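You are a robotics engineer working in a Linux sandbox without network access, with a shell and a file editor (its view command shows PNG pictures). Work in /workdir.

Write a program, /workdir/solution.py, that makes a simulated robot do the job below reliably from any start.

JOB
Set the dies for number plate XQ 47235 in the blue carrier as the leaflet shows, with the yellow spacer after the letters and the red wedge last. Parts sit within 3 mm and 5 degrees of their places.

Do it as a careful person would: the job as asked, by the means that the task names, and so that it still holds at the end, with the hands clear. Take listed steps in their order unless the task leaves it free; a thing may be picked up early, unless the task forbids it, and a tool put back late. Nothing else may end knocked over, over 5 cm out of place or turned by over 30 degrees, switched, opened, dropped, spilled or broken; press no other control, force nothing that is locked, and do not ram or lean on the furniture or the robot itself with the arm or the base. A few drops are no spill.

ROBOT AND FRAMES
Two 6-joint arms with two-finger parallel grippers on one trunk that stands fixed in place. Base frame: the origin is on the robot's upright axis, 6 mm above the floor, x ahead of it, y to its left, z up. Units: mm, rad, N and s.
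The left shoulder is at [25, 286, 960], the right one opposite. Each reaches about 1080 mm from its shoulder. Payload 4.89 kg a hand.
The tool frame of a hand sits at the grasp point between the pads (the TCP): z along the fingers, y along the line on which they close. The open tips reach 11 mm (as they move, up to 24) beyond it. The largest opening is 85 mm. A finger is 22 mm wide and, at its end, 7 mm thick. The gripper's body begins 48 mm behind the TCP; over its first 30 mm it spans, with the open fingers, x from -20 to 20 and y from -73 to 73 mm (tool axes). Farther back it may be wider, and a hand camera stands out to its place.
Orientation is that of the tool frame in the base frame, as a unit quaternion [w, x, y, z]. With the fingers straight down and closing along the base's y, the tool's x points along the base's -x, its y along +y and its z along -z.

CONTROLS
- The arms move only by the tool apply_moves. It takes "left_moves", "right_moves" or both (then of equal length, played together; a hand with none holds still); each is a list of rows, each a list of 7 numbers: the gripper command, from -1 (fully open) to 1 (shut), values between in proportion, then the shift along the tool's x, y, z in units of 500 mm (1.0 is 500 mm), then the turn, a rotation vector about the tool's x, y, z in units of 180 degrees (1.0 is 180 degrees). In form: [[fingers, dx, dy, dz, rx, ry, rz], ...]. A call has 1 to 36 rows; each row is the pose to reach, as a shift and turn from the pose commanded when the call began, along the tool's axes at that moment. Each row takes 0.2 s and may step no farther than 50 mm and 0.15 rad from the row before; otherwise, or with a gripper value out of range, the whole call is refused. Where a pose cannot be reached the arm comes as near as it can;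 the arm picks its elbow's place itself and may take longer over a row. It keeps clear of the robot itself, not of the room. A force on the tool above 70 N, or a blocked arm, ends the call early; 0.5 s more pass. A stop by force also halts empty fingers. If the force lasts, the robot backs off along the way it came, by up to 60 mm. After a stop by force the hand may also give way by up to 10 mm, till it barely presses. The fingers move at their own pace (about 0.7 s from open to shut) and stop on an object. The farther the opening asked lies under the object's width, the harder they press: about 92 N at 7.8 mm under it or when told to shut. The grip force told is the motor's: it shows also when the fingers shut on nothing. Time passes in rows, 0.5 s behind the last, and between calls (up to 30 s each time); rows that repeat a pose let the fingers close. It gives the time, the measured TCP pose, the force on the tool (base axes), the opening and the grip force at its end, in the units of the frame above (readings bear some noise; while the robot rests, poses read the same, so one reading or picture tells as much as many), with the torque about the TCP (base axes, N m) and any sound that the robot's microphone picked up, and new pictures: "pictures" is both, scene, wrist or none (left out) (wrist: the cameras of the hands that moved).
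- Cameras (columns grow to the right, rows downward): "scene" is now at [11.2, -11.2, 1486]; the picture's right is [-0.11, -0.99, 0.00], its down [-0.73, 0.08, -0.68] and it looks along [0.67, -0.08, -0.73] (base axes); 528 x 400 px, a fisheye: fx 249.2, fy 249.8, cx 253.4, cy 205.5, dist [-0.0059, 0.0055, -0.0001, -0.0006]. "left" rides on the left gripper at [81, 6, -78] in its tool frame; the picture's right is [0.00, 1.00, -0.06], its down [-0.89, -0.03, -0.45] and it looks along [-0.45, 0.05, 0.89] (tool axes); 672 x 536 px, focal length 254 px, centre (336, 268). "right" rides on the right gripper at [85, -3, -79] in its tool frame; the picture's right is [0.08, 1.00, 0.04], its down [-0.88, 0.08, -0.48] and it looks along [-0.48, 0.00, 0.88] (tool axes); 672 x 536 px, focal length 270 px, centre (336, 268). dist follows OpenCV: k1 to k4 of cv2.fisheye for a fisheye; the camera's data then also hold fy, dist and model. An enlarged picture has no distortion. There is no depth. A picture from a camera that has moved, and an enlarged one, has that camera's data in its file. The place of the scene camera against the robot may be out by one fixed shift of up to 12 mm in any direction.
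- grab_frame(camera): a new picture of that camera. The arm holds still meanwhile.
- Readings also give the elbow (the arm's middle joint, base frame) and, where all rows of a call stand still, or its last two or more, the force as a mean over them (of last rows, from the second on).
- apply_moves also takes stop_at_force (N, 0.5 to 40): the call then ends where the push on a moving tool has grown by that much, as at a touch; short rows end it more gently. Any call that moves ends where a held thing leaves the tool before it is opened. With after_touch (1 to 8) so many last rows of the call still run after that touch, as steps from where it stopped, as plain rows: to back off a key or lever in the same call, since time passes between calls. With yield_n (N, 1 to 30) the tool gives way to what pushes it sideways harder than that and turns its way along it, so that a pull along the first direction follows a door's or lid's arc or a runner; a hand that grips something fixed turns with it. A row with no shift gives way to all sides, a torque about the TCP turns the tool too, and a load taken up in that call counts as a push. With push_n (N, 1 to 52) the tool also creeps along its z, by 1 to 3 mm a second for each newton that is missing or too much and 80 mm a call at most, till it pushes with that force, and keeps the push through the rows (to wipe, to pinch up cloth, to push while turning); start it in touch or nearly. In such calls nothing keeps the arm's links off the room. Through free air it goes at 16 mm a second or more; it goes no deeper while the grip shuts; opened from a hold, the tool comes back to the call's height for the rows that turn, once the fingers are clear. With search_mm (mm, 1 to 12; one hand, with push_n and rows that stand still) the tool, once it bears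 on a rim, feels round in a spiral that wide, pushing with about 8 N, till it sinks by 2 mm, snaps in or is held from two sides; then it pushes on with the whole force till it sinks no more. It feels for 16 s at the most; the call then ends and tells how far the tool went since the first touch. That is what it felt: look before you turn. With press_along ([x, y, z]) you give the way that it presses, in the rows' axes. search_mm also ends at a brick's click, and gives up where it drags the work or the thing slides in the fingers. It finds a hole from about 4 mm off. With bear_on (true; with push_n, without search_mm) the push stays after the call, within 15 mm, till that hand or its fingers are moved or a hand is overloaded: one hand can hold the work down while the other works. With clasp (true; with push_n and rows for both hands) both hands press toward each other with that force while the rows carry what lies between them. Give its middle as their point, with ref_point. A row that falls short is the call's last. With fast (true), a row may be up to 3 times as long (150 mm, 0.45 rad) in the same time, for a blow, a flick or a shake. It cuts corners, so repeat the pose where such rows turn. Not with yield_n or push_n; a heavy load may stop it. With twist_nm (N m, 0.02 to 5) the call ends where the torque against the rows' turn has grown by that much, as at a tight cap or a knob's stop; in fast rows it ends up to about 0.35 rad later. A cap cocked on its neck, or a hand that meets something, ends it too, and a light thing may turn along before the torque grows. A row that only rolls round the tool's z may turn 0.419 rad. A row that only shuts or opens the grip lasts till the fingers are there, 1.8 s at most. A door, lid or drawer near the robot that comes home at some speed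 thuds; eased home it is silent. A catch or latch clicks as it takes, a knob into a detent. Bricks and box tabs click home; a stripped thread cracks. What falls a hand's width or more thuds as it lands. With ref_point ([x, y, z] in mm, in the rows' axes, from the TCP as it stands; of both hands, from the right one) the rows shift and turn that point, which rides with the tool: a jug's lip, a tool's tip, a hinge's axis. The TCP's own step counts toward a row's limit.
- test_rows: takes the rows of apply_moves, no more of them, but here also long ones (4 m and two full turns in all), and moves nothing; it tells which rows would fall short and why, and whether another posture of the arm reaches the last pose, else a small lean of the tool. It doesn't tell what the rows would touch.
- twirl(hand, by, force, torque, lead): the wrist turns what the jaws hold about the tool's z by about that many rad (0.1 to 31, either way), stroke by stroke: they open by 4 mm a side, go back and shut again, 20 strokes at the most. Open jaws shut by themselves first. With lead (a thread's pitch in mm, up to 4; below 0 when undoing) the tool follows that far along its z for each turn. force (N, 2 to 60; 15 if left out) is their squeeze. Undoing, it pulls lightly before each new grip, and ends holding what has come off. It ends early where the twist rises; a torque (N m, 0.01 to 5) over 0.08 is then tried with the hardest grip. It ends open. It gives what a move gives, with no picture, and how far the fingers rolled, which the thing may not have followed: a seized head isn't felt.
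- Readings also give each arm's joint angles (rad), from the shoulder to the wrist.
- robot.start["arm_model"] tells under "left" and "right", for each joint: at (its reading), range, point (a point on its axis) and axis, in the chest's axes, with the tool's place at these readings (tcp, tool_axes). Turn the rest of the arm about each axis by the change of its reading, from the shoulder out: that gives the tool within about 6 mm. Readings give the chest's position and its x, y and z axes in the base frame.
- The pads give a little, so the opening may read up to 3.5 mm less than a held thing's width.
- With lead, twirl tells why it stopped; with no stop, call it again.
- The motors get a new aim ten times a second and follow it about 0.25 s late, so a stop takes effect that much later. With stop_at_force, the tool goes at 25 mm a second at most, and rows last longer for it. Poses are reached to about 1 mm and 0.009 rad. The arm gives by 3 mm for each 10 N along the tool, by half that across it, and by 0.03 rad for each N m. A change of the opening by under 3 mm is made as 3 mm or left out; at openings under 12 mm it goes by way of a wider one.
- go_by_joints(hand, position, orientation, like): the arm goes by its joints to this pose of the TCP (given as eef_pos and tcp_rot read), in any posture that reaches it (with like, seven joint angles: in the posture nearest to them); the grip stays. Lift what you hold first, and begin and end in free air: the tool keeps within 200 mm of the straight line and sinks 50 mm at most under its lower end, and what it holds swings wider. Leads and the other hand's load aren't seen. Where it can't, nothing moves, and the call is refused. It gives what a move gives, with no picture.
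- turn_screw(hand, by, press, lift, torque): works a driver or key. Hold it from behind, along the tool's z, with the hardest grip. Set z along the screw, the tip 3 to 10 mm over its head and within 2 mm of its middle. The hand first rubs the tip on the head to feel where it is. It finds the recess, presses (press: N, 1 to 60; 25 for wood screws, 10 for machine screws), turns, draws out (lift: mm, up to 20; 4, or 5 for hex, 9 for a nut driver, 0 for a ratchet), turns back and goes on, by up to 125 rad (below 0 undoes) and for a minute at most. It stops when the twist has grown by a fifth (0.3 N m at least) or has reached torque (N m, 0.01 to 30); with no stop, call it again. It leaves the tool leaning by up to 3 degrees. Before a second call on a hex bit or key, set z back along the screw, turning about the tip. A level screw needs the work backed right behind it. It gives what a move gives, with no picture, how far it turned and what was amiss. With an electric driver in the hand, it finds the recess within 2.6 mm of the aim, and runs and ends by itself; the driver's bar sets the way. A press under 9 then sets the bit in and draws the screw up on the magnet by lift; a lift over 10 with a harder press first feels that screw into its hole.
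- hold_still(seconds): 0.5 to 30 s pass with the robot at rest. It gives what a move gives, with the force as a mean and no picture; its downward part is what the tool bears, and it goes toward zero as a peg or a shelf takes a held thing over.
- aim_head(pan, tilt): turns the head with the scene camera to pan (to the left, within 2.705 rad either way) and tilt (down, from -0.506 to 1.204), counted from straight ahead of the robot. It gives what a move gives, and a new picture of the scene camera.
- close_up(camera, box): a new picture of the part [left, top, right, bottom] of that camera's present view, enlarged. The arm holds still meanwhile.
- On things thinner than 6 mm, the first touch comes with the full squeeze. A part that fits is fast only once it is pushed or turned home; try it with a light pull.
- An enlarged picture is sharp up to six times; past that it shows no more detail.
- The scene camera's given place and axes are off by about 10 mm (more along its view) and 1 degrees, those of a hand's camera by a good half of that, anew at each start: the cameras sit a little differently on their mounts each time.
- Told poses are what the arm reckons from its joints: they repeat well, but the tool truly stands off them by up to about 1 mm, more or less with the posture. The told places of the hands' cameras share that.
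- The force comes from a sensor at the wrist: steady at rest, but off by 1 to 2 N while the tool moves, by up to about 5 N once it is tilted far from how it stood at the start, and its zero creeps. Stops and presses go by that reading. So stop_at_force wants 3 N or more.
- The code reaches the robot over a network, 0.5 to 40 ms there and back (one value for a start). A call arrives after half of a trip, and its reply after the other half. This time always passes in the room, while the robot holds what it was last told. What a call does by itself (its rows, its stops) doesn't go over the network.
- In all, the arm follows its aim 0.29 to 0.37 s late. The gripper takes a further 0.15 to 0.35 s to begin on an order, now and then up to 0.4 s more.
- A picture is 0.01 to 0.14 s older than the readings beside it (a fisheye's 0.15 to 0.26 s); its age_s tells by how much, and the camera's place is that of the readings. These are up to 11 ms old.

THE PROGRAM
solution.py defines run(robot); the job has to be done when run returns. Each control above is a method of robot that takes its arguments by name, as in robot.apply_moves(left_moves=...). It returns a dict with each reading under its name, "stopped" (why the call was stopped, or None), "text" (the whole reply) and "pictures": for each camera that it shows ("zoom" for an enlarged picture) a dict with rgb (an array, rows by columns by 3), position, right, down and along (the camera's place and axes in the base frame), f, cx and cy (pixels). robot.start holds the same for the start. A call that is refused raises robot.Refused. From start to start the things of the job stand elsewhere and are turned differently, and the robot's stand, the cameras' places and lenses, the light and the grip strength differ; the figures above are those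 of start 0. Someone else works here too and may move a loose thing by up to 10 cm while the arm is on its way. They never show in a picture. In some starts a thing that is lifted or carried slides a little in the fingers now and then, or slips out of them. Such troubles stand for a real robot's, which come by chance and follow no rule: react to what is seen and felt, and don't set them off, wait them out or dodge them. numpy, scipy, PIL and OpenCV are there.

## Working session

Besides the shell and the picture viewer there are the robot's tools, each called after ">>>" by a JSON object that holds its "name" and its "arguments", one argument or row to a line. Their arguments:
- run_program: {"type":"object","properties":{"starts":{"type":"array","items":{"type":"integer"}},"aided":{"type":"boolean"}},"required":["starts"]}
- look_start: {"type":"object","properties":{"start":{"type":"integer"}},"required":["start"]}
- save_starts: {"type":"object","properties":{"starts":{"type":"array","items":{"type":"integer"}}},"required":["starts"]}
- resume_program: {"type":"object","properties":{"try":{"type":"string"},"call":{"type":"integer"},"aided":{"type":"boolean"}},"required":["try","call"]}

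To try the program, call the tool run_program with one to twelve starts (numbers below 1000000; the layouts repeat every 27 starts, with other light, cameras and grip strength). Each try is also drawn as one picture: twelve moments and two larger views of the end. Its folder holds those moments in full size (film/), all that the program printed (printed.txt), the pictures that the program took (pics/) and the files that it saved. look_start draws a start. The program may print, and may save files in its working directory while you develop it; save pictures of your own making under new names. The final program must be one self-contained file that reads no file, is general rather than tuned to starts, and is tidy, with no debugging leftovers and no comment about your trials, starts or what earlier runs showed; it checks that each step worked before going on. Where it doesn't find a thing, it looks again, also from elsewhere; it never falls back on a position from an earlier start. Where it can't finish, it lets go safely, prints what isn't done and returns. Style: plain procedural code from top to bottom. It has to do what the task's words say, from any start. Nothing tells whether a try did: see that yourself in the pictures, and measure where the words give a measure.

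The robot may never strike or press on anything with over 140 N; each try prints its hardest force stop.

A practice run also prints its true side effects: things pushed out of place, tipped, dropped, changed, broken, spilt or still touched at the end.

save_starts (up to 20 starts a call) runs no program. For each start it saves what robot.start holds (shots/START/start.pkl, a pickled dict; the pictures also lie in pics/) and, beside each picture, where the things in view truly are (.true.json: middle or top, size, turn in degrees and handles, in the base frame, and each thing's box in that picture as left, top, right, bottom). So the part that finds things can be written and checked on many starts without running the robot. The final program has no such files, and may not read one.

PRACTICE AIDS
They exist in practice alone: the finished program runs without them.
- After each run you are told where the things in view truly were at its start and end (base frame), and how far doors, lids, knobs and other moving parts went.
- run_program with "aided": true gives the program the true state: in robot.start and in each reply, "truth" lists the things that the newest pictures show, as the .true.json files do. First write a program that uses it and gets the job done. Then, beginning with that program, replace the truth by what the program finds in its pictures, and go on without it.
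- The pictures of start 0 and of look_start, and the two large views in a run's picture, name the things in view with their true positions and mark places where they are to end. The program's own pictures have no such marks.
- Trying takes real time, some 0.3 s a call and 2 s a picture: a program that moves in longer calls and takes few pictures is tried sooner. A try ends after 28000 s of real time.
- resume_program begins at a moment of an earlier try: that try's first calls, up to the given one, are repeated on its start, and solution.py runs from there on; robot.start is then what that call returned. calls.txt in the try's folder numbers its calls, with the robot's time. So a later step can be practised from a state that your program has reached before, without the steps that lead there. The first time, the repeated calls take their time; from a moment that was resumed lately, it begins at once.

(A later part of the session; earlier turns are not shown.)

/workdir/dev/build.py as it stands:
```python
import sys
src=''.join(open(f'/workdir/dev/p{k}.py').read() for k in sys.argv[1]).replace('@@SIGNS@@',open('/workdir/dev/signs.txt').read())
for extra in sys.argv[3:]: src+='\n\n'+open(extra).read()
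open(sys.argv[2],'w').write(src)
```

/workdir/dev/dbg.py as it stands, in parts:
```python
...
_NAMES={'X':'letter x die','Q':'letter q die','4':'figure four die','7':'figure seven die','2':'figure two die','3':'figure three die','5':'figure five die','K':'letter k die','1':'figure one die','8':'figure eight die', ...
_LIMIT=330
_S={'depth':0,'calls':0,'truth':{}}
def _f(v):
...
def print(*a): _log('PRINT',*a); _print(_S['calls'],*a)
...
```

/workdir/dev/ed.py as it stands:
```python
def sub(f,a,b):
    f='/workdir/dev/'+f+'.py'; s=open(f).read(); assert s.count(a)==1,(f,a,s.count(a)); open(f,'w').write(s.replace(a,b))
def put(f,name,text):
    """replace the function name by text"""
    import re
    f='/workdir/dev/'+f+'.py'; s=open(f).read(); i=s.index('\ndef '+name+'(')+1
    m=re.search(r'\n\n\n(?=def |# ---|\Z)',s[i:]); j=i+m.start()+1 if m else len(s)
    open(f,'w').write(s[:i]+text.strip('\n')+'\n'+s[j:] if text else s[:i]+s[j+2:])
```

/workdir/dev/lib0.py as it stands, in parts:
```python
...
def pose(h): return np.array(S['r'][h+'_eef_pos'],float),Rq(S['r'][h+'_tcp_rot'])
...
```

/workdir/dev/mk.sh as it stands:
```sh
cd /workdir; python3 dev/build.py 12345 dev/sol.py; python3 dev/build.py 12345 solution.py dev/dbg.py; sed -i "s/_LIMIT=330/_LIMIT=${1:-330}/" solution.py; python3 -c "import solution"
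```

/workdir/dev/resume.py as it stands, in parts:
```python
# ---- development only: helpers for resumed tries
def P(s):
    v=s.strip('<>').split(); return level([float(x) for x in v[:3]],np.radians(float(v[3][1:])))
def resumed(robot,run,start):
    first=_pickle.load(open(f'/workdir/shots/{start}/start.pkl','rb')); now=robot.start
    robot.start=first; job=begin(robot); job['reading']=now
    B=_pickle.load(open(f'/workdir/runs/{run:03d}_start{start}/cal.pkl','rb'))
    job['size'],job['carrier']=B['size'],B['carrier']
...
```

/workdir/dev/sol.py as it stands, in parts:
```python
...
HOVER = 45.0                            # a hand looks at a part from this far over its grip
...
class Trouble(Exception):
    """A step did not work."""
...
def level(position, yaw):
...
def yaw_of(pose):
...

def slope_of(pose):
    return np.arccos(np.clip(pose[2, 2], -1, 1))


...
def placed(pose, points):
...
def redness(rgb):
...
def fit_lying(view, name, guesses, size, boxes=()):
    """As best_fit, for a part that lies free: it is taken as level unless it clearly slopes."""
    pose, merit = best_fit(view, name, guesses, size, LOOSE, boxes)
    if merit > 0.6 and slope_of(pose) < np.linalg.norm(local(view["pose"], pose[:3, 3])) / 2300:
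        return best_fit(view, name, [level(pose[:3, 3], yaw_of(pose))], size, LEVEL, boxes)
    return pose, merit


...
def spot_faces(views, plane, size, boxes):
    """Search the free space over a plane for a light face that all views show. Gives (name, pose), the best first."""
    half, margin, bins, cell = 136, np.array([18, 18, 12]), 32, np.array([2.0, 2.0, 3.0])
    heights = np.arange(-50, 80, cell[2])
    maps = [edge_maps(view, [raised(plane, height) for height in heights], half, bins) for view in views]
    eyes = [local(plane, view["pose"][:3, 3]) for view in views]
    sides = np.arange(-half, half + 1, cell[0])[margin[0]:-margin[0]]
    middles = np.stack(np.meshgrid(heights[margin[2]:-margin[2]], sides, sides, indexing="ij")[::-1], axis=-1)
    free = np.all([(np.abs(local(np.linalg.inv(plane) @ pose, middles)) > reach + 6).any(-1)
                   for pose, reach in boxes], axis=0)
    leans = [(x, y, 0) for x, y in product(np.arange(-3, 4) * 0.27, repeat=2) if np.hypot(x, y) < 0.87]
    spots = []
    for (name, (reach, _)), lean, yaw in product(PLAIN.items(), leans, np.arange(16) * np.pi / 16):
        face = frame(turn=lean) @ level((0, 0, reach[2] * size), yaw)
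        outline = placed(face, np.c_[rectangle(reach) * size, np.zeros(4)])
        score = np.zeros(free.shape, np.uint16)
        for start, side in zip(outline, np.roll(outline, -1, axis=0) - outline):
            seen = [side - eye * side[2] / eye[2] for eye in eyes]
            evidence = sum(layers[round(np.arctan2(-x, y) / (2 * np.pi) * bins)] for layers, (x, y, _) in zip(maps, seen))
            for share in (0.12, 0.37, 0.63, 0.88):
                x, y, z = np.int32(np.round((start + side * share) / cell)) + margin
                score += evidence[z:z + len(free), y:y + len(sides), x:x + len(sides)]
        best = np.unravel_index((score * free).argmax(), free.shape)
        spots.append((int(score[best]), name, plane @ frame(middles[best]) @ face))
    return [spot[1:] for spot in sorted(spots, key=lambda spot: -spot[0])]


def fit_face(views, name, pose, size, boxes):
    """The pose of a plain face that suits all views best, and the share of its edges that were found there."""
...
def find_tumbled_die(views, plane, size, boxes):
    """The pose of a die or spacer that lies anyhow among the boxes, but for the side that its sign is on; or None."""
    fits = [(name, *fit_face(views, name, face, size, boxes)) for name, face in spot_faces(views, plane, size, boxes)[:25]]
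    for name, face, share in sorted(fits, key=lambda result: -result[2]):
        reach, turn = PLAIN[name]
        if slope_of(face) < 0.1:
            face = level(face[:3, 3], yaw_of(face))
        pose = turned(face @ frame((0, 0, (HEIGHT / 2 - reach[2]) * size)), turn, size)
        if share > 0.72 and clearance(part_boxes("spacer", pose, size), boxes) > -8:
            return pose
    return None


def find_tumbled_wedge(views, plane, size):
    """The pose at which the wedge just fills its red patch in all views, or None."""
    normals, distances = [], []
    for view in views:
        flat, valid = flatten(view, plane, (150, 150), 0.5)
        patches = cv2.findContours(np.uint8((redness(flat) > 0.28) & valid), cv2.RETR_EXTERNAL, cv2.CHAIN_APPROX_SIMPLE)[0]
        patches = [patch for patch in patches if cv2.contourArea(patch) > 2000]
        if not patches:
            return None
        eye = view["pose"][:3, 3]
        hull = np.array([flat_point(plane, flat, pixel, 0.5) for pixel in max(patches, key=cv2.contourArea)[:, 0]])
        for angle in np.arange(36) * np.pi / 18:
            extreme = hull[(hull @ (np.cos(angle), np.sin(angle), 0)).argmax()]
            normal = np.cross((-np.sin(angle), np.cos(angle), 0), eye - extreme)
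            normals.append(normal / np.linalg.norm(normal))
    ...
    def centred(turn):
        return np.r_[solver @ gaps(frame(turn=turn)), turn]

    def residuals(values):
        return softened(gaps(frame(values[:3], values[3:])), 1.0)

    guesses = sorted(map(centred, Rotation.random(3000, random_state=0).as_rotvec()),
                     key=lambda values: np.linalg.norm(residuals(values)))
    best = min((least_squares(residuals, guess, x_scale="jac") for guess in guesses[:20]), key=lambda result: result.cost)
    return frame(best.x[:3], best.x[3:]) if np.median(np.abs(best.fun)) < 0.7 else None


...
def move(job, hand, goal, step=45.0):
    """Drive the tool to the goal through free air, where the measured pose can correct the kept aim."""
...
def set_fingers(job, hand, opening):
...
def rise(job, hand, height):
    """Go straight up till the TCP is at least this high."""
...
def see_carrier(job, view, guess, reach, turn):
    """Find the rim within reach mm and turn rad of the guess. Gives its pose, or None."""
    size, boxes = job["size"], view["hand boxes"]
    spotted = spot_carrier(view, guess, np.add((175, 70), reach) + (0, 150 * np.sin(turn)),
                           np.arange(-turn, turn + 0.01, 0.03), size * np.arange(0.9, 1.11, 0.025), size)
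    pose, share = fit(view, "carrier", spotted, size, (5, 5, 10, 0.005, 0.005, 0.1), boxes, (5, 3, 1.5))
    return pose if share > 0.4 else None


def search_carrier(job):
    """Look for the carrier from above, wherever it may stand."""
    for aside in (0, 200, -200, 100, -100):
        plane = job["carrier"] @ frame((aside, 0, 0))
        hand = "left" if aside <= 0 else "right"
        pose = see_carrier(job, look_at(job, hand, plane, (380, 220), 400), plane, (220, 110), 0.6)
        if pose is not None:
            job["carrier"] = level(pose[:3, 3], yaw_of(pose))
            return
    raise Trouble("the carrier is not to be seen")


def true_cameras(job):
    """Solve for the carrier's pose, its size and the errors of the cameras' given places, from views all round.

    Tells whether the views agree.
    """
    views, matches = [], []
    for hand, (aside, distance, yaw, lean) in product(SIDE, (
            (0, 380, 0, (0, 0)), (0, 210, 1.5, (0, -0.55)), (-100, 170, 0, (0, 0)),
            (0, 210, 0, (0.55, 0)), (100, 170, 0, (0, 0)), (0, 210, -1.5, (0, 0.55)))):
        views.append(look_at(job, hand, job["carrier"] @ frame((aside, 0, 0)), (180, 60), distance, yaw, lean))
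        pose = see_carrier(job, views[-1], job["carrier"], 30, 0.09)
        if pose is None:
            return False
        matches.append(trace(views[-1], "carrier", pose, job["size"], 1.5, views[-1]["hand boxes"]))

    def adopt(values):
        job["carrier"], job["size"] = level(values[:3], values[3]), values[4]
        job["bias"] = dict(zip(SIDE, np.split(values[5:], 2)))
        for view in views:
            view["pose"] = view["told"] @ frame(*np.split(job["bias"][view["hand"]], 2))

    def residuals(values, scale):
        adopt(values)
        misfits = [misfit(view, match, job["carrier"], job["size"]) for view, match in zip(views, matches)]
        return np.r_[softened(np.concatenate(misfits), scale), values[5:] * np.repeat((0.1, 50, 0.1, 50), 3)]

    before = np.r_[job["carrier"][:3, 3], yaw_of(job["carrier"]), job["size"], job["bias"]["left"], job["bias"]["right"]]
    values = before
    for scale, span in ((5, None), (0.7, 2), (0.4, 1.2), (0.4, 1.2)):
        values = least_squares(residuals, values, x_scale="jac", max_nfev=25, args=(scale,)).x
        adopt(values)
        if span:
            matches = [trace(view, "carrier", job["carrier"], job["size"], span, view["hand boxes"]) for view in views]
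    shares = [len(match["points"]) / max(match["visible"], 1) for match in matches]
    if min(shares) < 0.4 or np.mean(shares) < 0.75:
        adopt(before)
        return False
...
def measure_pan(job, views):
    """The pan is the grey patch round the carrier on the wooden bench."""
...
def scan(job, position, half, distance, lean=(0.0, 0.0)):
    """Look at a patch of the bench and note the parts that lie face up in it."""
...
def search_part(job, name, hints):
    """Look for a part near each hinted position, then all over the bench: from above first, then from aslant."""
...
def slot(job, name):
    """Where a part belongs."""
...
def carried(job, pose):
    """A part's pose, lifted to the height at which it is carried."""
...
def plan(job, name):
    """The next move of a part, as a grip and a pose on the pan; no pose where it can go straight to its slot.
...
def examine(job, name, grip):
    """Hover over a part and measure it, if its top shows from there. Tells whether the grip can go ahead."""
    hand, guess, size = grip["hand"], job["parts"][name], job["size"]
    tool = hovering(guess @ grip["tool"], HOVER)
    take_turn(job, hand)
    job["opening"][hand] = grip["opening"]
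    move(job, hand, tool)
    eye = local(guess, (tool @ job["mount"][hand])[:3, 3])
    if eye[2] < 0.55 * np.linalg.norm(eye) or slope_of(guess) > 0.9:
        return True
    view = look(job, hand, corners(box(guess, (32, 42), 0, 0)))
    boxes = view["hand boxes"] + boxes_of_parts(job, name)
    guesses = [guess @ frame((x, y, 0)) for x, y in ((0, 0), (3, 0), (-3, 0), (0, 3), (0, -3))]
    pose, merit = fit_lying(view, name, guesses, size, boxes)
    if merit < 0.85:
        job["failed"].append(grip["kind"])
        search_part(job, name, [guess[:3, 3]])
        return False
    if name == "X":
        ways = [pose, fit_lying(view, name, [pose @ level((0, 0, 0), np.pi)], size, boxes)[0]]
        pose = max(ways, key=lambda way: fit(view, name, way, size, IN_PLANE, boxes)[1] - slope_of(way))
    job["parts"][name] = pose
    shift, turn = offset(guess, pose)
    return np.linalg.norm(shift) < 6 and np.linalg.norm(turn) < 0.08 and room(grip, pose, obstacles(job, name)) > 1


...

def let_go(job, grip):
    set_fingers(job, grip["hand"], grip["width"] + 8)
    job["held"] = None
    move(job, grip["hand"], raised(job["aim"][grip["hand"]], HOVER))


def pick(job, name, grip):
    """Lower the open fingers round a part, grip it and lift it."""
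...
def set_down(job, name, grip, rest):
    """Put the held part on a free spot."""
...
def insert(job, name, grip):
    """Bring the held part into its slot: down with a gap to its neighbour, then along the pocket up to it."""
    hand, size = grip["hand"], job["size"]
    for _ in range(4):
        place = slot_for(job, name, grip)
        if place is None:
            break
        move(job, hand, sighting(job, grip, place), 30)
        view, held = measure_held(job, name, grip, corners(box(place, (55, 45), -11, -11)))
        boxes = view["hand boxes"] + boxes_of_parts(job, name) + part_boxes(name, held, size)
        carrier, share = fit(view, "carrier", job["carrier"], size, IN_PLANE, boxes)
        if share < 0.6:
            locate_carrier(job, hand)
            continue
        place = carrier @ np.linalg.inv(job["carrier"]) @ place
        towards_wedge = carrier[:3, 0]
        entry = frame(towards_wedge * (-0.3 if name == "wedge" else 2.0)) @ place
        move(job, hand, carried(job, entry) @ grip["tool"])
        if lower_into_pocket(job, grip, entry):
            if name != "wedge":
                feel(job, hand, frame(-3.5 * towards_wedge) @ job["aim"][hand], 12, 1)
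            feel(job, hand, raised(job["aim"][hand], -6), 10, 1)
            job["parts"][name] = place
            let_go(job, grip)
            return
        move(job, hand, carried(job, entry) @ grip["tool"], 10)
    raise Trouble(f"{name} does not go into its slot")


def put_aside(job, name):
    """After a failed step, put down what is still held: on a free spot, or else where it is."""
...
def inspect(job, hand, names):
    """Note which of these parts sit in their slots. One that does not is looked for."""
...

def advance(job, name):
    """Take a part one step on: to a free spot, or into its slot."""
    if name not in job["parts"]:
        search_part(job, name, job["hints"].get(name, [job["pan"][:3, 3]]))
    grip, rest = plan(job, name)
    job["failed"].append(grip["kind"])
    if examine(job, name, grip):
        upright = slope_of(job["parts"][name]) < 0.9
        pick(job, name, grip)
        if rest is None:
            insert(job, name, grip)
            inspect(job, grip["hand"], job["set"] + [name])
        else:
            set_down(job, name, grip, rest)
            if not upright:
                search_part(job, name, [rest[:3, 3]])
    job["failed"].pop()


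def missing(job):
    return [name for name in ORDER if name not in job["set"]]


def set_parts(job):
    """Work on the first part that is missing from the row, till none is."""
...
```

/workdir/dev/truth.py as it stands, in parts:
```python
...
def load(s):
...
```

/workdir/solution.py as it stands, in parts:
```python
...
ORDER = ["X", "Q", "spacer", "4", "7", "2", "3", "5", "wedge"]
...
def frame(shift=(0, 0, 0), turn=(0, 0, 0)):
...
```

```bash
cd /workdir && cat > /tmp/e1.py <<'E'
from ed import *
sub('p3','''    views, matches = [], []
    for hand, (aside''','''    views, matches, pose = [], [], job["carrier"]
    for hand, (aside''')
sub('p3','''        pose = see_carrier(job, views[-1], job["carrier"], 30, 0.09)''','''        pose = see_carrier(job, views[-1], levelled(pose), 40, 0.09)''')
sub('p3','np.arange(0.9, 1.11, 0.025)','np.arange(0.875, 1.13, 0.025)')
sub('p3','''            job["carrier"] = level(pose[:3, 3], yaw_of(pose))''','''            job["carrier"] = levelled(pose)''')
sub('p3','''    before = np.r_[job["carrier"][:3, 3], yaw_of(job["carrier"]), job["size"], job["bias"]["left"], job["bias"]["right"]]
    values = before
''','''    before = np.hstack([job["carrier"][:3, 3], yaw_of(job["carrier"]), job["size"], *job["bias"].values()])
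    values = before
''')
sub('p1','''def slope_of(pose):''','''def levelled(pose):
    return level(pose[:3, 3], yaw_of(pose))


def slope_of(pose):''')
sub('p2','[level(pose[:3, 3], yaw_of(pose))]','[levelled(pose)]')
sub('p2','face = level(face[:3, 3], yaw_of(face))','face = levelled(face)')
sub('p2','''            evidence = sum(layers[round(np.arctan2(-x, y) / (2 * np.pi) * bins)] for layers, (x, y, _) in zip(maps, seen))
''','''            evidence = sum(layers[round(np.arctan2(-x, y) / (2 * np.pi) * bins)]
                           for layers, (x, y, _) in zip(maps, seen))
''')
sub('p2','''    fits = [(name, *fit_face(views, name, face, size, boxes)) for name, face in spot_faces(views, plane, size, boxes)[:25]]
''','''    spots = spot_faces(views, plane, size, boxes)[:25]
    fits = [(name, *fit_face(views, name, face, size, boxes)) for name, face in spots]
''')
sub('p2','''        patches = cv2.findContours(np.uint8((redness(flat) > 0.28) & valid), cv2.RETR_EXTERNAL, cv2.CHAIN_APPROX_SIMPLE)[0]
''','''        red = np.uint8((redness(flat) > 0.28) & valid)
        patches = cv2.findContours(red, cv2.RETR_EXTERNAL, cv2.CHAIN_APPROX_SIMPLE)[0]
''')
sub('p2','''    best = min((least_squares(residuals, guess, x_scale="jac") for guess in guesses[:20]), key=lambda result: result.cost)
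''','''    results = [least_squares(residuals, guess, x_scale="jac") for guess in guesses[:20]]
    best = min(results, key=lambda result: result.cost)
''')
sub('p5','''        job["failed"].append(grip["kind"])
        search_part(job, name, [guess[:3, 3]])
        return False
''','''        raise Trouble(f"{name} is not where it was")
''')
put('p5','let_go','''
def let_go(job, grip):
    hand = grip["hand"]
    set_fingers(job, hand, grip["width"] + 8)
    job["held"] = None
    rise(job, hand, job["aim"][hand][2, 3] + HOVER)
''')
sub('p5','''    """Bring the held part into its slot: down with a gap to its neighbour, then along the pocket up to it."""
    hand, size = grip["hand"], job["size"]
    for _ in range(4):''','''    """Bring the held part into its slot: down with a gap to its neighbour, then along the pocket up to it.

    Tells whether it went in; if not, the hand still holds it.
    """
    hand, size = grip["hand"], job["size"]
    for _ in range(3):''')
sub('p5','''            let_go(job, grip)
            return
        move(job, hand, carried(job, entry) @ grip["tool"], 10)
    raise Trouble(f"{name} does not go into its slot")''','''            let_go(job, grip)
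            return True
        move(job, hand, carried(job, entry) @ grip["tool"], 10)
    return False''')
put('p5','advance','''
def advance(job, name):
    """Take a part one step on: to a free spot, or into its slot."""
    if name not in job["parts"]:
        search_part(job, name, job["hints"].get(name, [job["pan"][:3, 3]]))
    grip, rest = plan(job, name)
    try:
        if not examine(job, name, grip):
            return
        tumbled = slope_of(job["parts"][name]) > 0.9
        pick(job, name, grip)
        if rest is not None:
            set_down(job, name, grip, rest)
        elif not insert(job, name, grip):
            job["failed"].append(grip["kind"])
            put_aside(job, name)
    except Trouble:
        job["failed"].append(grip["kind"])
        raise
    if rest is None:
        inspect(job, grip["hand"], job["set"] + [name])
    elif tumbled:
        search_part(job, name, [rest[:3, 3]])
''')
E
PYTHONPATH=dev python3 /tmp/e1.py && bash dev/mk.sh 700 && awk 'length>120 {print FILENAME": "FNR}' dev/sol.py
cat > /tmp/x.py <<'E'
def _run(robot):
    job=resumed(robot,11,1)
    views = [scan(job, placed(job["carrier"], (u, 35, 0)), (150, 185), 380) for u in (405, 135, -135, -405)]
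    measure_pan(job, views)
    inspect(job,'right',['X','Q'])
    job['hints']['spacer']=[np.array([820.,-66,790])]
    _miss=globals()['missing']
    globals()['missing']=lambda job:[n for n in _miss(job) if n in ('X','Q','spacer')]
    set_parts(job); print(job['set'])
E
python3 dev/build.py 12345 solution.py dev/dbg.py dev/resume.py /tmp/x.py; sed -i "s/_LIMIT=330/_LIMIT=150/" solution.py
```

```text
(no output)
```

>>> {"name": "resume_program", "arguments": {
  "try": "011_start1",
  "call": 141,
  "aided": true
}}

```text
start 1: the program ran to its end; ended at 337 s after 32 calls; force stops 0; side effects: none; picture: runs/015_start1/film.png
truly, at the start (base frame, mm): letter x die middle [794.0, -22.0, 747.0], turned -2.0 degrees; letter q die middle [901.0, 136.0, 747.0], turned -56.0 degrees; seal spacer middle [1005.0, 30.0, 745.0], turned 163.0 degrees; figure four die middle [755.0, -475.0, 747.0], turned 30.0 degrees; figure seven die middle [972.0, -414.0, 747.0], turned -112.0 degrees; figure two die middle [876.0, -505.0, 747.0], turned 75.0 degrees; figure three die middle [948.0, -272.0, 747.0], turned 11.0 degrees; figure five die middle [1029.0, 120.0, 747.0], turned 10.0 degrees; locking wedge middle [914.0, -607.0, 749.0], turned -91.0 degrees; letter k die middle [854.0, 68.0, 747.0], turned -96.0 degrees; figure one die middle [937.0, 59.0, 747.0], turned -96.0 degrees; die carrier middle [875.0, -153.0, 746.0], turned -96.0 degrees; die pan middle [905.0, -156.0, 738.0], turned -96.0 degrees
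truly, at the end (base frame, mm): letter x die middle [889.0, -29.0, 760.0], turned -96.0 degrees; letter q die middle [885.0, -60.0, 760.0], turned -96.0 degrees; seal spacer middle [882.0, -91.0, 759.0], turned 84.0 degrees; figure seven die middle [972.0, -414.0, 747.0], turned -112.0 degrees; figure two die middle [876.0, -505.0, 747.0], turned 75.0 degrees; figure three die middle [948.0, -272.0, 747.0], turned 11.0 degrees; figure five die middle [1029.0, 120.0, 747.0], turned 10.0 degrees; locking wedge middle [914.0, -607.0, 749.0], turned -91.0 degrees; die carrier middle [875.0, -153.0, 746.0], turned -96.0 degrees; die pan middle [905.0, -156.0, 738.0], turned -96.0 degrees; letter k die middle [854.0, 68.0, 747.0], turned -96.0 degrees; figure eight die middle [892.0, -374.0, 747.0], turned -96.0 degrees; figure one die middle [937.0, 59.0, 747.0], turned -96.0 degrees; die leaflet middle [1209.0, -243.0, 864.0], turned -95.0 degrees
32 ['X', 'Q', 'spacer']
32 real 53 s
```

```bash
cd /workdir && cut -c1-250 runs/015_start1/log.txt | awk '$1>=5'
```

```text
  6 find_parts view#6 <896.1 -291.4 754.3 y-95.9 s0.0> (150 185) -> 8<891.6 -374.1 754.9 y-95.9 s0.0> 3<947.7 -272.1 753.8 y10.5 s0.0> 7<971.4 -414.2 754.2 y-111.6 s0.0> 
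  8 find_parts view#8 <923.9 -22.9 754.3 y-95.9 s0.0> (150 185) -> X<889.4 -29.0 763.4 y-95.9 s0.0> Q<885.9 -60.3 764.5 y-95.7 s0.0> spacer<783.4 -25.3 759.5 y-128.0 s11.1> K<854.0 67.8 751.9 y-95.9 s0.0> 1<937.3 59.1 752.0 y-95.9 s0.0> 5<1031.0 121.
 11 find_parts view#11 <951.6 245.7 754.3 y-95.9 s0.0> (150 185) -> 5<1030.1 119.3 752.8 y10.3 s0.0> 
 11 measure_pan -> None <905.0 -156.6 736.3 y-95.9 s0.0> [814. 338.]
 11 inspect  right (X Q)
 14  fit -> (<875.6 -153.9 756.1 y-95.9 s0.0> 1.00) carrier view#14 moved [0.3 0.5 0. ]
 14  seated  view#14 X -> True [-0.3  0.4  0. ]
 14  seated  view#14 Q -> True [-0.4  0.4  0. ]
 14 plan  spacer -> ({right w53 m6.5 tilt-0.0 tcp[ 0.   0.  11.5]} None) 
 14 examine  spacer {right w53 m6.5 tilt-0.0 tcp[ 0.   0.  11.5]}
 16  best_fit -> (<783.5 -24.8 758.1 y-128.0 s9.0> 1.00) spacer view#16 moved [-0.4  0.1 -1.4]
 16 = -> True 
 16 pick  spacer {right w53 m6.5 tilt-0.0 tcp[ 0.   0.  11.5]}
 18  feel  right <784.8 -26.0 769.4 y52.0 s171.0> -> 0.49 at <785.2 -25.9 769.7 y51.9 s171.0> F[0.6, -1.2, -0.6] w66.4/0 
 19  set_fingers  right 42.68 -> None at <785.1 -25.9 769.8 y51.9 s171.0> F[0.2, -1.4, -0.3] w52.8/50 
 20     TRUTH seal spacer [783.0, -24.0, 761.0] -128.0 9 [748.0, 774.0]
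 21     TRUTH seal spacer [782.0, -24.0, 795.0] -128.0 9 [782.0, 808.0]
 21 insert  spacer {right w53 m6.5 tilt-0.0 tcp[ 0.   0.  11.5]}
 22     TRUTH seal spacer [857.0, -51.0, 792.0] 24.0 3 [782.0, 802.0]
 23     TRUTH seal spacer [886.0, -60.0, 790.0] 84.0 0 [781.0, 799.0]
 24   best_fit -> (<885.5 -59.5 798.9 y84.4 s0.6> 0.92) spacer view#24 moved [ 0.2  0.2 -0.6]
 24  measure_held  spacer {right w53 m6.5 tilt-0.5 tcp[-0.1 -0.2 12.1]} -> (view#24 <885.5 -59.5 798.9 y84.4 s0.6>) {right w53 m6.5 tilt-0.5 tcp[-0.1 -0.2 12.1]}
 24  fit -> (<875.0 -153.8 756.1 y-95.9 s0.0> 1.00) carrier view#24 moved [-0.  -0.6  0. ]
 25     TRUTH seal spacer [881.0, -94.0, 791.0] 84.0 0 [782.0, 800.0]
 26      TRUTH seal spacer [881.0, -94.0, 761.0] 84.0 0 [752.0, 770.0]
 26  feel  right <881.5 -93.7 781.0 y-96.1 s179.5> -> 0.20 at <881.3 -93.6 781.1 y-95.9 s179.6> F[0.0, 0.0, -1.0] w52.8/50 
 27      TRUTH seal spacer [882.0, -91.0, 760.0] 84.0 0 [751.0, 769.0]
 27  feel  right <881.8 -90.2 781.0 y-96.1 s179.5> -> 0.59 at <882.2 -90.6 780.8 y-95.9 s179.6> F[-0.2, -0.5, -0.8] w52.8/50 
 28  feel  right <881.8 -90.2 775.0 y-96.1 s179.5> -> 4.18 at <882.0 -90.5 779.2 y-96.0 s179.8> F[0.7, -1.7, 5.3] w52.8/50 
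 29     play short <881.8 -90.2 775.0 y-96.1 s179.5> at <882.0 -90.5 779.2 y-96.0 s179.6> F[0.7, -1.4, -0.1] w61.6/0  None
 29  set_fingers  right 60.68 -> None at <882.0 -90.5 779.2 y-96.0 s179.6> F[0.7, -1.4, -0.1] w61.6/0 
 30 = -> True 
 30 inspect  right (X Q spacer)
 32  fit -> (<875.3 -153.5 756.1 y-95.9 s0.0> 1.00) carrier view#32 moved [-0.4 -0.4  0. ]
 32  seated  view#32 X -> True [-0.1  0.4  0. ]
 32  seated  view#32 Q -> True [-0.4  0.3  0. ]
 32  seated  view#32 spacer -> True [-0.4  0.1  0. ]
 32 PRINT ['X', 'Q', 'spacer']
 32 PRINT real 53 s
```

```bash
cd /workdir && cat > /tmp/x.py <<'E'
def _run(robot):
    job=resumed(robot,13,2)
    views = [scan(job, placed(job["carrier"], (u, 35, 0)), (150, 185), 380) for u in (405, 135, -135, -405)]
    measure_pan(job, views)
    inspect(job,'right',['X','Q'])
    job['robot'].grab_frame(camera='scene')
    print({n:(_S['truth'][_NAMES[n]]['centre'],_S['truth'][_NAMES[n]]['tilt'],n in job['parts']) for n in ORDER})
E
python3 dev/build.py 12345 solution.py dev/dbg.py dev/resume.py /tmp/x.py; sed -i "s/_LIMIT=330/_LIMIT=150/" solution.py; python3 - <<'E'
import json,glob
d=json.load(open(glob.glob('/workdir/shots/2/pics/*scene*.true.json')[0]))
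print(d if not isinstance(d,dict) else (d.keys(), d['things'][:1]))
E
```

```text
(dict_keys(['time_s', 'things']), [{'name': 'letter x die', 'centre': [781.0, -335.0, 750.0], 'size': [31.0, 53.0, 21.0], 'yaw': -47.0, 'tilt': 0, 'foot_top_z': [740.0, 760.0], 'box': [352, 153, 365, 165]}])
```

>>> {"name": "resume_program", "arguments": {
  "try": "013_start2",
  "call": 218,
  "aided": true
}}

```text
start 2: the program ran to its end; ended at 470 s after 14 calls; force stops 0; side effects: none; picture: runs/016_start2/film.png
truly, at the start (base frame, mm): letter x die middle [781.0, -335.0, 750.0], turned -47.0 degrees; letter q die middle [909.0, -2.0, 750.0], turned -43.0 degrees; seal spacer middle [851.0, -346.0, 748.0], turned 94.0 degrees; figure four die middle [811.0, 282.0, 750.0], turned 109.0 degrees; figure seven die middle [881.0, 350.0, 745.0], turned 179.0 degrees; figure two die middle [814.0, -511.0, 745.0], turned -98.0 degrees; figure three die middle [896.0, -129.0, 750.0], turned -11.0 degrees; figure five die middle [948.0, 161.0, 750.0], turned -53.0 degrees; locking wedge middle [908.0, -191.0, 756.0], turned -78.0 degrees; letter k die middle [776.0, 130.0, 750.0], turned -91.0 degrees; figure eight die middle [844.0, -294.0, 750.0], turned -91.0 degrees; die carrier middle [812.0, -82.0, 749.0], turned -91.0 degrees; figure one die middle [855.0, 128.0, 750.0], turned -91.0 degrees
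truly, at the end (base frame, mm): letter x die middle [816.0, 44.0, 763.0], turned -92.0 degrees; letter q die middle [815.0, 13.0, 763.0], turned -92.0 degrees; seal spacer middle [736.0, -230.0, 748.0], turned 11.0 degrees; figure four die middle [746.0, -143.0, 756.0], turned 175.0 degrees; figure seven die middle [796.0, -71.0, 773.0], turned -1.0 degrees; figure two die middle [729.0, 17.0, 750.0], turned 22.0 degrees; figure three die middle [896.0, -130.0, 750.0], turned -12.0 degrees; figure five die middle [737.0, 103.0, 755.0], turned -4.0 degrees; locking wedge middle [923.0, -90.0, 753.0], turned 70.0 degrees; die carrier middle [812.0, -82.0, 749.0], turned -91.0 degrees; die pan middle [840.0, -83.0, 741.0], turned -91.0 degrees; figure eight die middle [844.0, -294.0, 750.0], turned -91.0 degrees; letter k die middle [776.0, 130.0, 750.0], turned -91.0 degrees; figure one die middle [855.0, 128.0, 750.0], turned -91.0 degrees; die leaflet middle [1161.0, -36.0, 867.0], turned -86.0 degrees
14 {'X': ([816.0, 44.0, 763.0], 0, True), 'Q': ([815.0, 13.0, 763.0], 0, True), 'spacer': ([736.0, -230.0, 748.0], 180, False), '4': ([746.0, -143.0, 756.0], 33, True), '7': ([796.0, -71.0, 773.0], 88, False), '2': ([729.0, 17.0, 750.0], 180, False), '3': ([896.0, -130.0, 750.0], 0, True), '5': ([737.0, 103.0, 755.0], 90, False), 'wedge': ([923.0, -90.0, 753.0], 118, False)}
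14 real 24 s
```

```bash
cd /workdir && cat > /tmp/x.py <<'E'
def _run(robot):
    job=resumed(robot,13,2)
    views = [scan(job, placed(job["carrier"], (u, 35, 0)), (150, 185), 380) for u in (405, 135, -135, -405)]
    measure_pan(job, views)
    inspect(job,'right',['X','Q'])
    job['robot'].grab_frame(camera='scene')
    T={n:np.array(_S['truth'][_NAMES[n]]['centre']) for n in ORDER}
    lost=[n for n in ORDER if n not in job['parts']]
    for n in lost: job['parts'][n]=level(T[n]+(0,0,9),np.radians(_S['truth'][_NAMES[n]]['yaw']))
    for n in lost:
        try: search_part(job,n,[T[n]+(20,-25,0)])
        except Trouble as e: print(e)
        if n in job['parts']: print(n,T[n],_f(job['parts'][n]@frame((0,0,-9))))
    set_parts(job); print(job['set'])
E
python3 dev/build.py 12345 solution.py dev/dbg.py dev/resume.py /tmp/x.py; sed -i "s/_LIMIT=330/_LIMIT=400/" solution.py
```

```text
(no output)
```

>>> {"name": "resume_program", "arguments": {
  "try": "013_start2",
  "call": 218,
  "aided": true
}}

```text
start 2: the program ran to its end; ended at 1308 s after 400 calls; force stops 0; side effects: none; picture: runs/017_start2/film.png
truly, at the start (base frame, mm): letter x die middle [781.0, -335.0, 750.0], turned -47.0 degrees; letter q die middle [909.0, -2.0, 750.0], turned -43.0 degrees; seal spacer middle [851.0, -346.0, 748.0], turned 94.0 degrees; figure four die middle [811.0, 282.0, 750.0], turned 109.0 degrees; figure seven die middle [881.0, 350.0, 745.0], turned 179.0 degrees; figure two die middle [814.0, -511.0, 745.0], turned -98.0 degrees; figure three die middle [896.0, -129.0, 750.0], turned -11.0 degrees; figure five die middle [948.0, 161.0, 750.0], turned -53.0 degrees; locking wedge middle [908.0, -191.0, 756.0], turned -78.0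 degrees; letter k die middle [776.0, 130.0, 750.0], turned -91.0 degrees; figure eight die middle [844.0, -294.0, 750.0], turned -91.0 degrees; die carrier middle [812.0, -82.0, 749.0], turned -91.0 degrees; figure one die middle [855.0, 128.0, 750.0], turned -91.0 degrees
truly, at the end (base frame, mm): letter x die middle [816.0, 44.0, 763.0], turned -91.0 degrees; letter q die middle [815.0, 13.0, 763.0], turned -91.0 degrees; seal spacer middle [814.0, -18.0, 762.0], turned 89.0 degrees; figure four die middle [813.0, -49.0, 763.0], turned -91.0 degrees; figure seven die middle [813.0, -81.0, 763.0], turned -91.0 degrees; figure two die middle [812.0, -112.0, 763.0], turned -91.0 degrees; figure three die middle [811.0, -143.0, 763.0], turned -91.0 degrees; figure five die middle [810.0, -175.0, 763.0], turned -91.0 degrees; locking wedge middle [737.0, -183.0, 756.0], turned -2.0 degrees; die carrier middle [813.0, -82.0, 749.0], turned -91.0 degrees; die pan middle [840.0, -82.0, 741.0], turned -91.0 degrees; figure eight die middle [844.0, -294.0, 750.0], turned -91.0 degrees; letter k die middle [776.0, 130.0, 750.0], turned -91.0 degrees; figure one die middle [855.0, 128.0, 750.0], turned -91.0 degrees; die leaflet middle [1161.0, -36.0, 867.0], turned -86.0 degrees
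24 spacer [ 736. -230.  748.] <736.1 -230.0 748.2 y11.0 s180.0>
34 7 [796. -71. 773.] <796.0 -71.9 772.4 y-6.5 s87.2>
45 2 [729.  17. 750.] <729.2 16.6 750.5 y21.8 s180.0>
55 5 [737. 103. 755.] <736.9 104.1 754.8 y54.7 s90.0>
64 wedge [923. -90. 753.] <925.7 -82.3 757.9 y69.2 s117.7>
178 Trying again: no grip takes 7 from where it lies.
184 Trying again: no grip takes 7 from where it lies.
311 Trying again: 5 is not where it was.
335 Trying again: the fingers met something on the way down to wedge.
401 File "solution.py", line 705, in set_fingers
    play(job, hand, [job["aim"][hand]] * 6)
    ~~~~^^^^^^^^^^^^^^^^^^^^^^^^^^^^^^^^^^^
  File "solution.py", line 1427, in play
    r=_play(job,hand,poses,**o)
  File "solution.py", line 674, in play
    job["reading"] = job["robot"].apply_moves(**{hand + "_moves": rows}, **options)
                     ~~~~~~~~~~~~~~~~~~~~~~~~^^^^^^^^^^^^^^^^^^^^^^^^^^^^^^^^^^^^^^
  File "solution.py", line 1449, in call
    if _S['calls']>_LIMIT: raise RuntimeError('call limit')
                           ^^^^^^^^^^^^^^^^^^^^^^^^^^^^^^^^
RuntimeError: call limit

401 real 808 s
```

```bash
cd /workdir && cut -c1-200 runs/017_start2/log.txt | grep -v "seated\|find_parts\|  fit\|play short" | awk '($1>=54 && $1<=112) || ($1>=166 && $1<=200)' 
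```

```text
 55  find_sign  5 <742.2 111.5 754.8 y54.7 s90.0> -> <731.7 96.7 754.8 y54.7 s90.0> 
 55 PRINT 5 [737. 103. 755.] <736.9 104.1 754.8 y54.7 s90.0>
 55 search_part  wedge ([ 943. -115.  753.])
 64  find_tumbled_wedge -> <923.0 -89.8 753.7 y69.2 s117.7> 
 64 PRINT wedge [923. -90. 753.] <925.7 -82.3 757.9 y69.2 s117.7>
 64 plan  spacer -> ({right w53 m6.5 tilt-150.0 tcp[ -8.5   0.  -23.7]} <727.0 -62.2 754.3 y-1.4 s90.0>) 
 64 examine  spacer {right w53 m6.5 tilt-150.0 tcp[ -8.5   0.  -23.7]}
 65 = -> True 
 65 pick  spacer {right w53 m6.5 tilt-150.0 tcp[ -8.5   0.  -23.7]}
 67  feel  right <727.7 -231.6 762.9 y-169.0 s150.0> -> 0.26 at <727.7 -231.4 763.0 y-168.9 s149.8> F[-0.3, -0.6, 0.8] w66.5/0 
 68  set_fingers  right 42.76 -> None at <727.6 -231.4 763.2 y-168.9 s149.8> F[-0.4, -0.4, 1.4] w52.8/70 
 69     TRUTH seal spacer [736.0, -230.0, 760.0] 11.0 180 [751.0, 769.0]
 70     TRUTH seal spacer [736.0, -230.0, 793.0] 11.0 180 [784.0, 802.0]
 70 set_down  spacer {right w53 m6.5 tilt-150.0 tcp[ -8.5   0.  -23.7]} <727.0 -62.2 754.3 y-1.4 s90.0>
 71     TRUTH seal spacer [716.0, -135.0, 792.0] 113.0 125 [774.0, 810.0]
 72     TRUTH seal spacer [718.0, -63.0, 799.0] -105.0 90 [784.0, 815.0]
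 73      TRUTH seal spacer [719.0, -62.0, 755.0] -150.0 90 [740.0, 771.0]
 73  feel  right <703.3 -61.6 757.8 y-1.4 s120.0> -> 5.84 at <703.5 -62.1 763.6 y-1.7 s119.8> F[0.5, -0.7, 2.3] w52.8/69 stopped in row 21 (right hand): the force on the tool changed by as much as was
 74  set_fingers  right 60.76 -> None at <703.5 -62.1 763.6 y-1.7 s119.8> F[0.3, -0.6, 2.2] w61.2/0 
 75 search_part  spacer ([727.  -62.2 754.3])
 85  find_tumbled_die -> <727.4 -62.4 754.9 y-1.5 s90.0> 
 87  find_sign  spacer <727.4 -62.4 754.9 y-1.5 s90.0> -> <727.4 -62.4 754.9 y115.1 s90.0> 
 87 plan  spacer -> ({right w53 m6.5 tilt-60.0 tcp[21.2  0.   3.2]} <718.0 -62.0 756.8 y178.6 s0.0>) 
 87 examine  spacer {right w53 m6.5 tilt-60.0 tcp[21.2  0.   3.2]}
 89 = -> True 
 89 pick  spacer {right w53 m6.5 tilt-60.0 tcp[21.2  0.   3.2]}
 91  feel  right <730.6 -62.5 776.1 y-1.5 s150.0> -> 0.24 at <730.7 -62.7 776.0 y-1.6 s149.9> F[-0.9, -0.4, 0.4] w66.5/0 
 92  set_fingers  right 42.76 -> None at <730.8 -62.7 776.2 y-1.6 s149.9> F[-1.0, -0.3, 1.2] w52.8/70 
 93     TRUTH seal spacer [718.0, -62.0, 767.0] -123.0 90 [751.0, 783.0]
 94     TRUTH seal spacer [718.0, -62.0, 799.0] -126.0 90 [784.0, 815.0]
 94 set_down  spacer {right w53 m6.5 tilt-60.0 tcp[21.2  0.   3.2]} <718.0 -62.0 756.8 y178.6 s0.0>
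 95     TRUTH seal spacer [718.0, -62.0, 793.0] -2.0 0 [784.0, 802.0]
 96      TRUTH seal spacer [719.0, -62.0, 749.0] -1.0 0 [740.0, 758.0]
 96  feel  right <696.8 -61.5 755.0 y-1.4 s120.0> -> 5.88 at <697.3 -61.4 760.9 y-1.4 s119.7> F[0.7, 0.0, 2.4] w52.8/69 stopped in row 21 (right hand): the force on the tool changed by as much as was 
 97  set_fingers  right 60.76 -> None at <697.3 -61.4 760.9 y-1.4 s119.7> F[0.1, -0.2, 1.6] w61.2/0 
 98 search_part  spacer ([718.  -62.  756.8])
102 plan  spacer -> ({left w53 m6.5 tilt-0.0 tcp[ 0.   0.  11.4]} None) 
102 examine  spacer {left w53 m6.5 tilt-0.0 tcp[ 0.   0.  11.4]}
106  best_fit -> (<718.3 -61.6 756.8 y178.7 s0.4> 1.00) spacer view#106 moved [ 0.1 -0.2 -0.2]
106  best_fit -> (<718.2 -61.6 756.7 y178.7 s0.0> 1.00) spacer view#106 moved [ 0.  -0.  -0.1]
106 = -> True 
106 pick  spacer {left w53 m6.5 tilt-0.0 tcp[ 0.   0.  11.4]}
108  feel  left <718.2 -61.6 768.1 y-1.3 s180.0> -> 0.42 at <718.5 -61.6 767.8 y-1.1 s179.5> F[0.4, -0.4, -0.1] w66.5/0 
109  set_fingers  left 42.76 -> None at <718.5 -61.7 768.1 y-1.1 s179.6> F[0.2, -0.6, 0.8] w52.8/76 
110     TRUTH seal spacer [719.0, -62.0, 760.0] -1.0 0 [751.0, 769.0]
111     TRUTH seal spacer [719.0, -62.0, 794.0] -1.0 0 [785.0, 803.0]
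111 insert  spacer {left w53 m6.5 tilt-0.0 tcp[ 0.   0.  11.4]}
112     TRUTH seal spacer [814.0, -50.0, 789.0] 89.0 0 [779.0, 798.0]
112     TRUTH figure seven die [843.0, -56.0, 770.0] 2.0 175 [758.0, 782.0]
166   best_fit -> (<813.9 -19.2 802.4 y-91.7 s4.0> 0.86) 4 view#166 moved [1.  0.  0.1]
166  measure_held  4 {left w53 m6.5 tilt-17.9 tcp[-9.4 -0.  14.6]} -> (view#166 <813.9 -19.2 802.4 y-91.7 s4.0>) {left w53 m6.5 tilt-17.9 tcp[-9.4 -0.  14.6]}
167     TRUTH figure four die [813.0, -53.0, 796.0] -91.0 2 [785.0, 807.0]
168      TRUTH figure four die [813.0, -53.0, 765.0] -91.0 2 [754.0, 776.0]
168  feel  left <813.3 -42.7 786.1 y-91.2 s162.1> -> 0.44 at <813.4 -42.7 786.5 y-91.3 s162.1> F[0.5, -0.4, -0.1] w52.8/71 
169      TRUTH figure four die [813.0, -50.0, 765.0] -91.0 2 [754.0, 776.0]
169  feel  left <813.4 -39.2 786.1 y-91.2 s162.1> -> 0.41 at <813.5 -39.6 786.1 y-91.3 s161.9> F[1.2, -3.0, -0.8] w52.8/72 
170  feel  left <813.4 -39.2 780.1 y-91.2 s162.1> -> 4.71 at <813.7 -40.0 784.7 y-91.4 s161.7> F[-0.6, -2.7, 7.6] w52.8/72 
171  set_fingers  left 60.76 -> None at <813.7 -40.1 784.7 y-91.4 s161.7> F[0.7, -0.5, 0.4] w61.6/0 
172 = -> True 
172 inspect  left (X Q spacer 4)
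174 plan  7 -> ({right w53 m3.5 tilt-15.0 tcp[ 6.1  0.  13.6]} None) 
174 examine  7 {right w53 m3.5 tilt-15.0 tcp[ 6.1  0.  13.6]}
178  best_fit -> (<894.4 -62.7 755.9 y169.6 s2.0> 0.99) 7 view#178 moved [ 0.7  0.8 -0.7]
178  best_fit -> (<894.4 -62.8 755.9 y168.9 s0.0> 0.99) 7 view#178 moved [0.  0.1 0. ]
178 = -> False 
178 PRINT Trying again: no grip takes 7 from where it lies.
178 recover  7
178 search_part  7 ([894.4 -62.8 755.9])
181 plan  7 -> ({right w53 m3.5 tilt-15.0 tcp[ 6.1  0.  13.6]} None) 
181 examine  7 {right w53 m3.5 tilt-15.0 tcp[ 6.1  0.  13.6]}
184  best_fit -> (<894.4 -62.6 755.9 y169.5 s1.7> 0.99) 7 view#184 moved [ 0.6  0.9 -0.2]
184  best_fit -> (<894.4 -62.8 756.0 y168.9 s0.0> 0.99) 7 view#184 moved [0.  0.1 0.1]
184 = -> False 
184 PRINT Trying again: no grip takes 7 from where it lies.
184 recover  7
184 search_part  7 ([894.4 -62.8 756. ])
187 plan  7 -> ({right w53 m3.5 tilt-15.0 tcp[ 6.1  0.  13.6]} None) 
187 examine  7 {right w53 m3.5 tilt-15.0 tcp[ 6.1  0.  13.6]}
190  best_fit -> (<894.4 -62.5 755.7 y169.6 s1.9> 0.99) 7 view#190 moved [ 0.7  0.7 -0.7]
190  best_fit -> (<894.3 -62.6 755.7 y168.9 s0.0> 0.99) 7 view#190 moved [0.  0.1 0. ]
190 = -> True 
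190 pick  7 {right w53 m3.5 tilt-15.0 tcp[ 6.1  0.  13.6]}
192  feel  right <888.4 -61.5 769.3 y-11.1 s165.0> -> 0.87 at <888.2 -61.1 770.1 y-11.1 s164.8> F[-0.5, -0.2, 3.6] w61.2/0 
193      TRUTH figure three die [895.0, -129.0, 752.0] -16.0 4 [739.0, 764.0]
193  set_fingers  right 42.76 -> None at <888.1 -61.3 771.4 y-11.0 s164.7> F[-1.5, -0.4, 5.9] w52.8/71 
194     TRUTH figure seven die [895.0, -63.0, 760.0] 169.0 0 [749.0, 770.0]
194     TRUTH figure three die [895.0, -129.0, 750.0] -16.0 0 [740.0, 760.0]
195     TRUTH figure seven die [895.0, -63.0, 794.0] 169.0 0 [783.0, 804.0]
195 insert  7 {right w53 m3.5 tilt-15.0 tcp[ 6.1  0.  13.6]}
196     TRUTH figure seven die [823.0, -101.0, 793.0] 11.0 0 [783.0, 804.0]
197     TRUTH figure seven die [812.0, -112.0, 794.0] -91.0 0 [784.0, 805.0]
198   best_fit -> (<812.4 -112.5 800.4 y-91.3 s0.3> 0.95) 7 view#198 moved [-0.2  0.1 -1.6]
198  measure_held  7 {right w53 m3.5 tilt-15.1 tcp[ 6.3 -0.1 15.2]} -> (view#198 <812.4 -112.5 800.4 y-91.3 s0.3>) {right w53 m3.5 tilt-15.1 tcp[ 6.3 -0.1 15.2]}
199     TRUTH figure seven die [813.0, -83.0, 795.0] -91.0 1 [784.0, 806.0]
200      TRUTH figure seven die [813.0, -83.0, 765.0] -91.0 1 [754.0, 776.0]
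200  feel  right <812.3 -89.5 786.6 y88.5 s164.9> -> 0.50 at <812.7 -89.8 786.4 y88.6 s165.1> F[0.0, -0.4, -0.7] w52.8/71 
```

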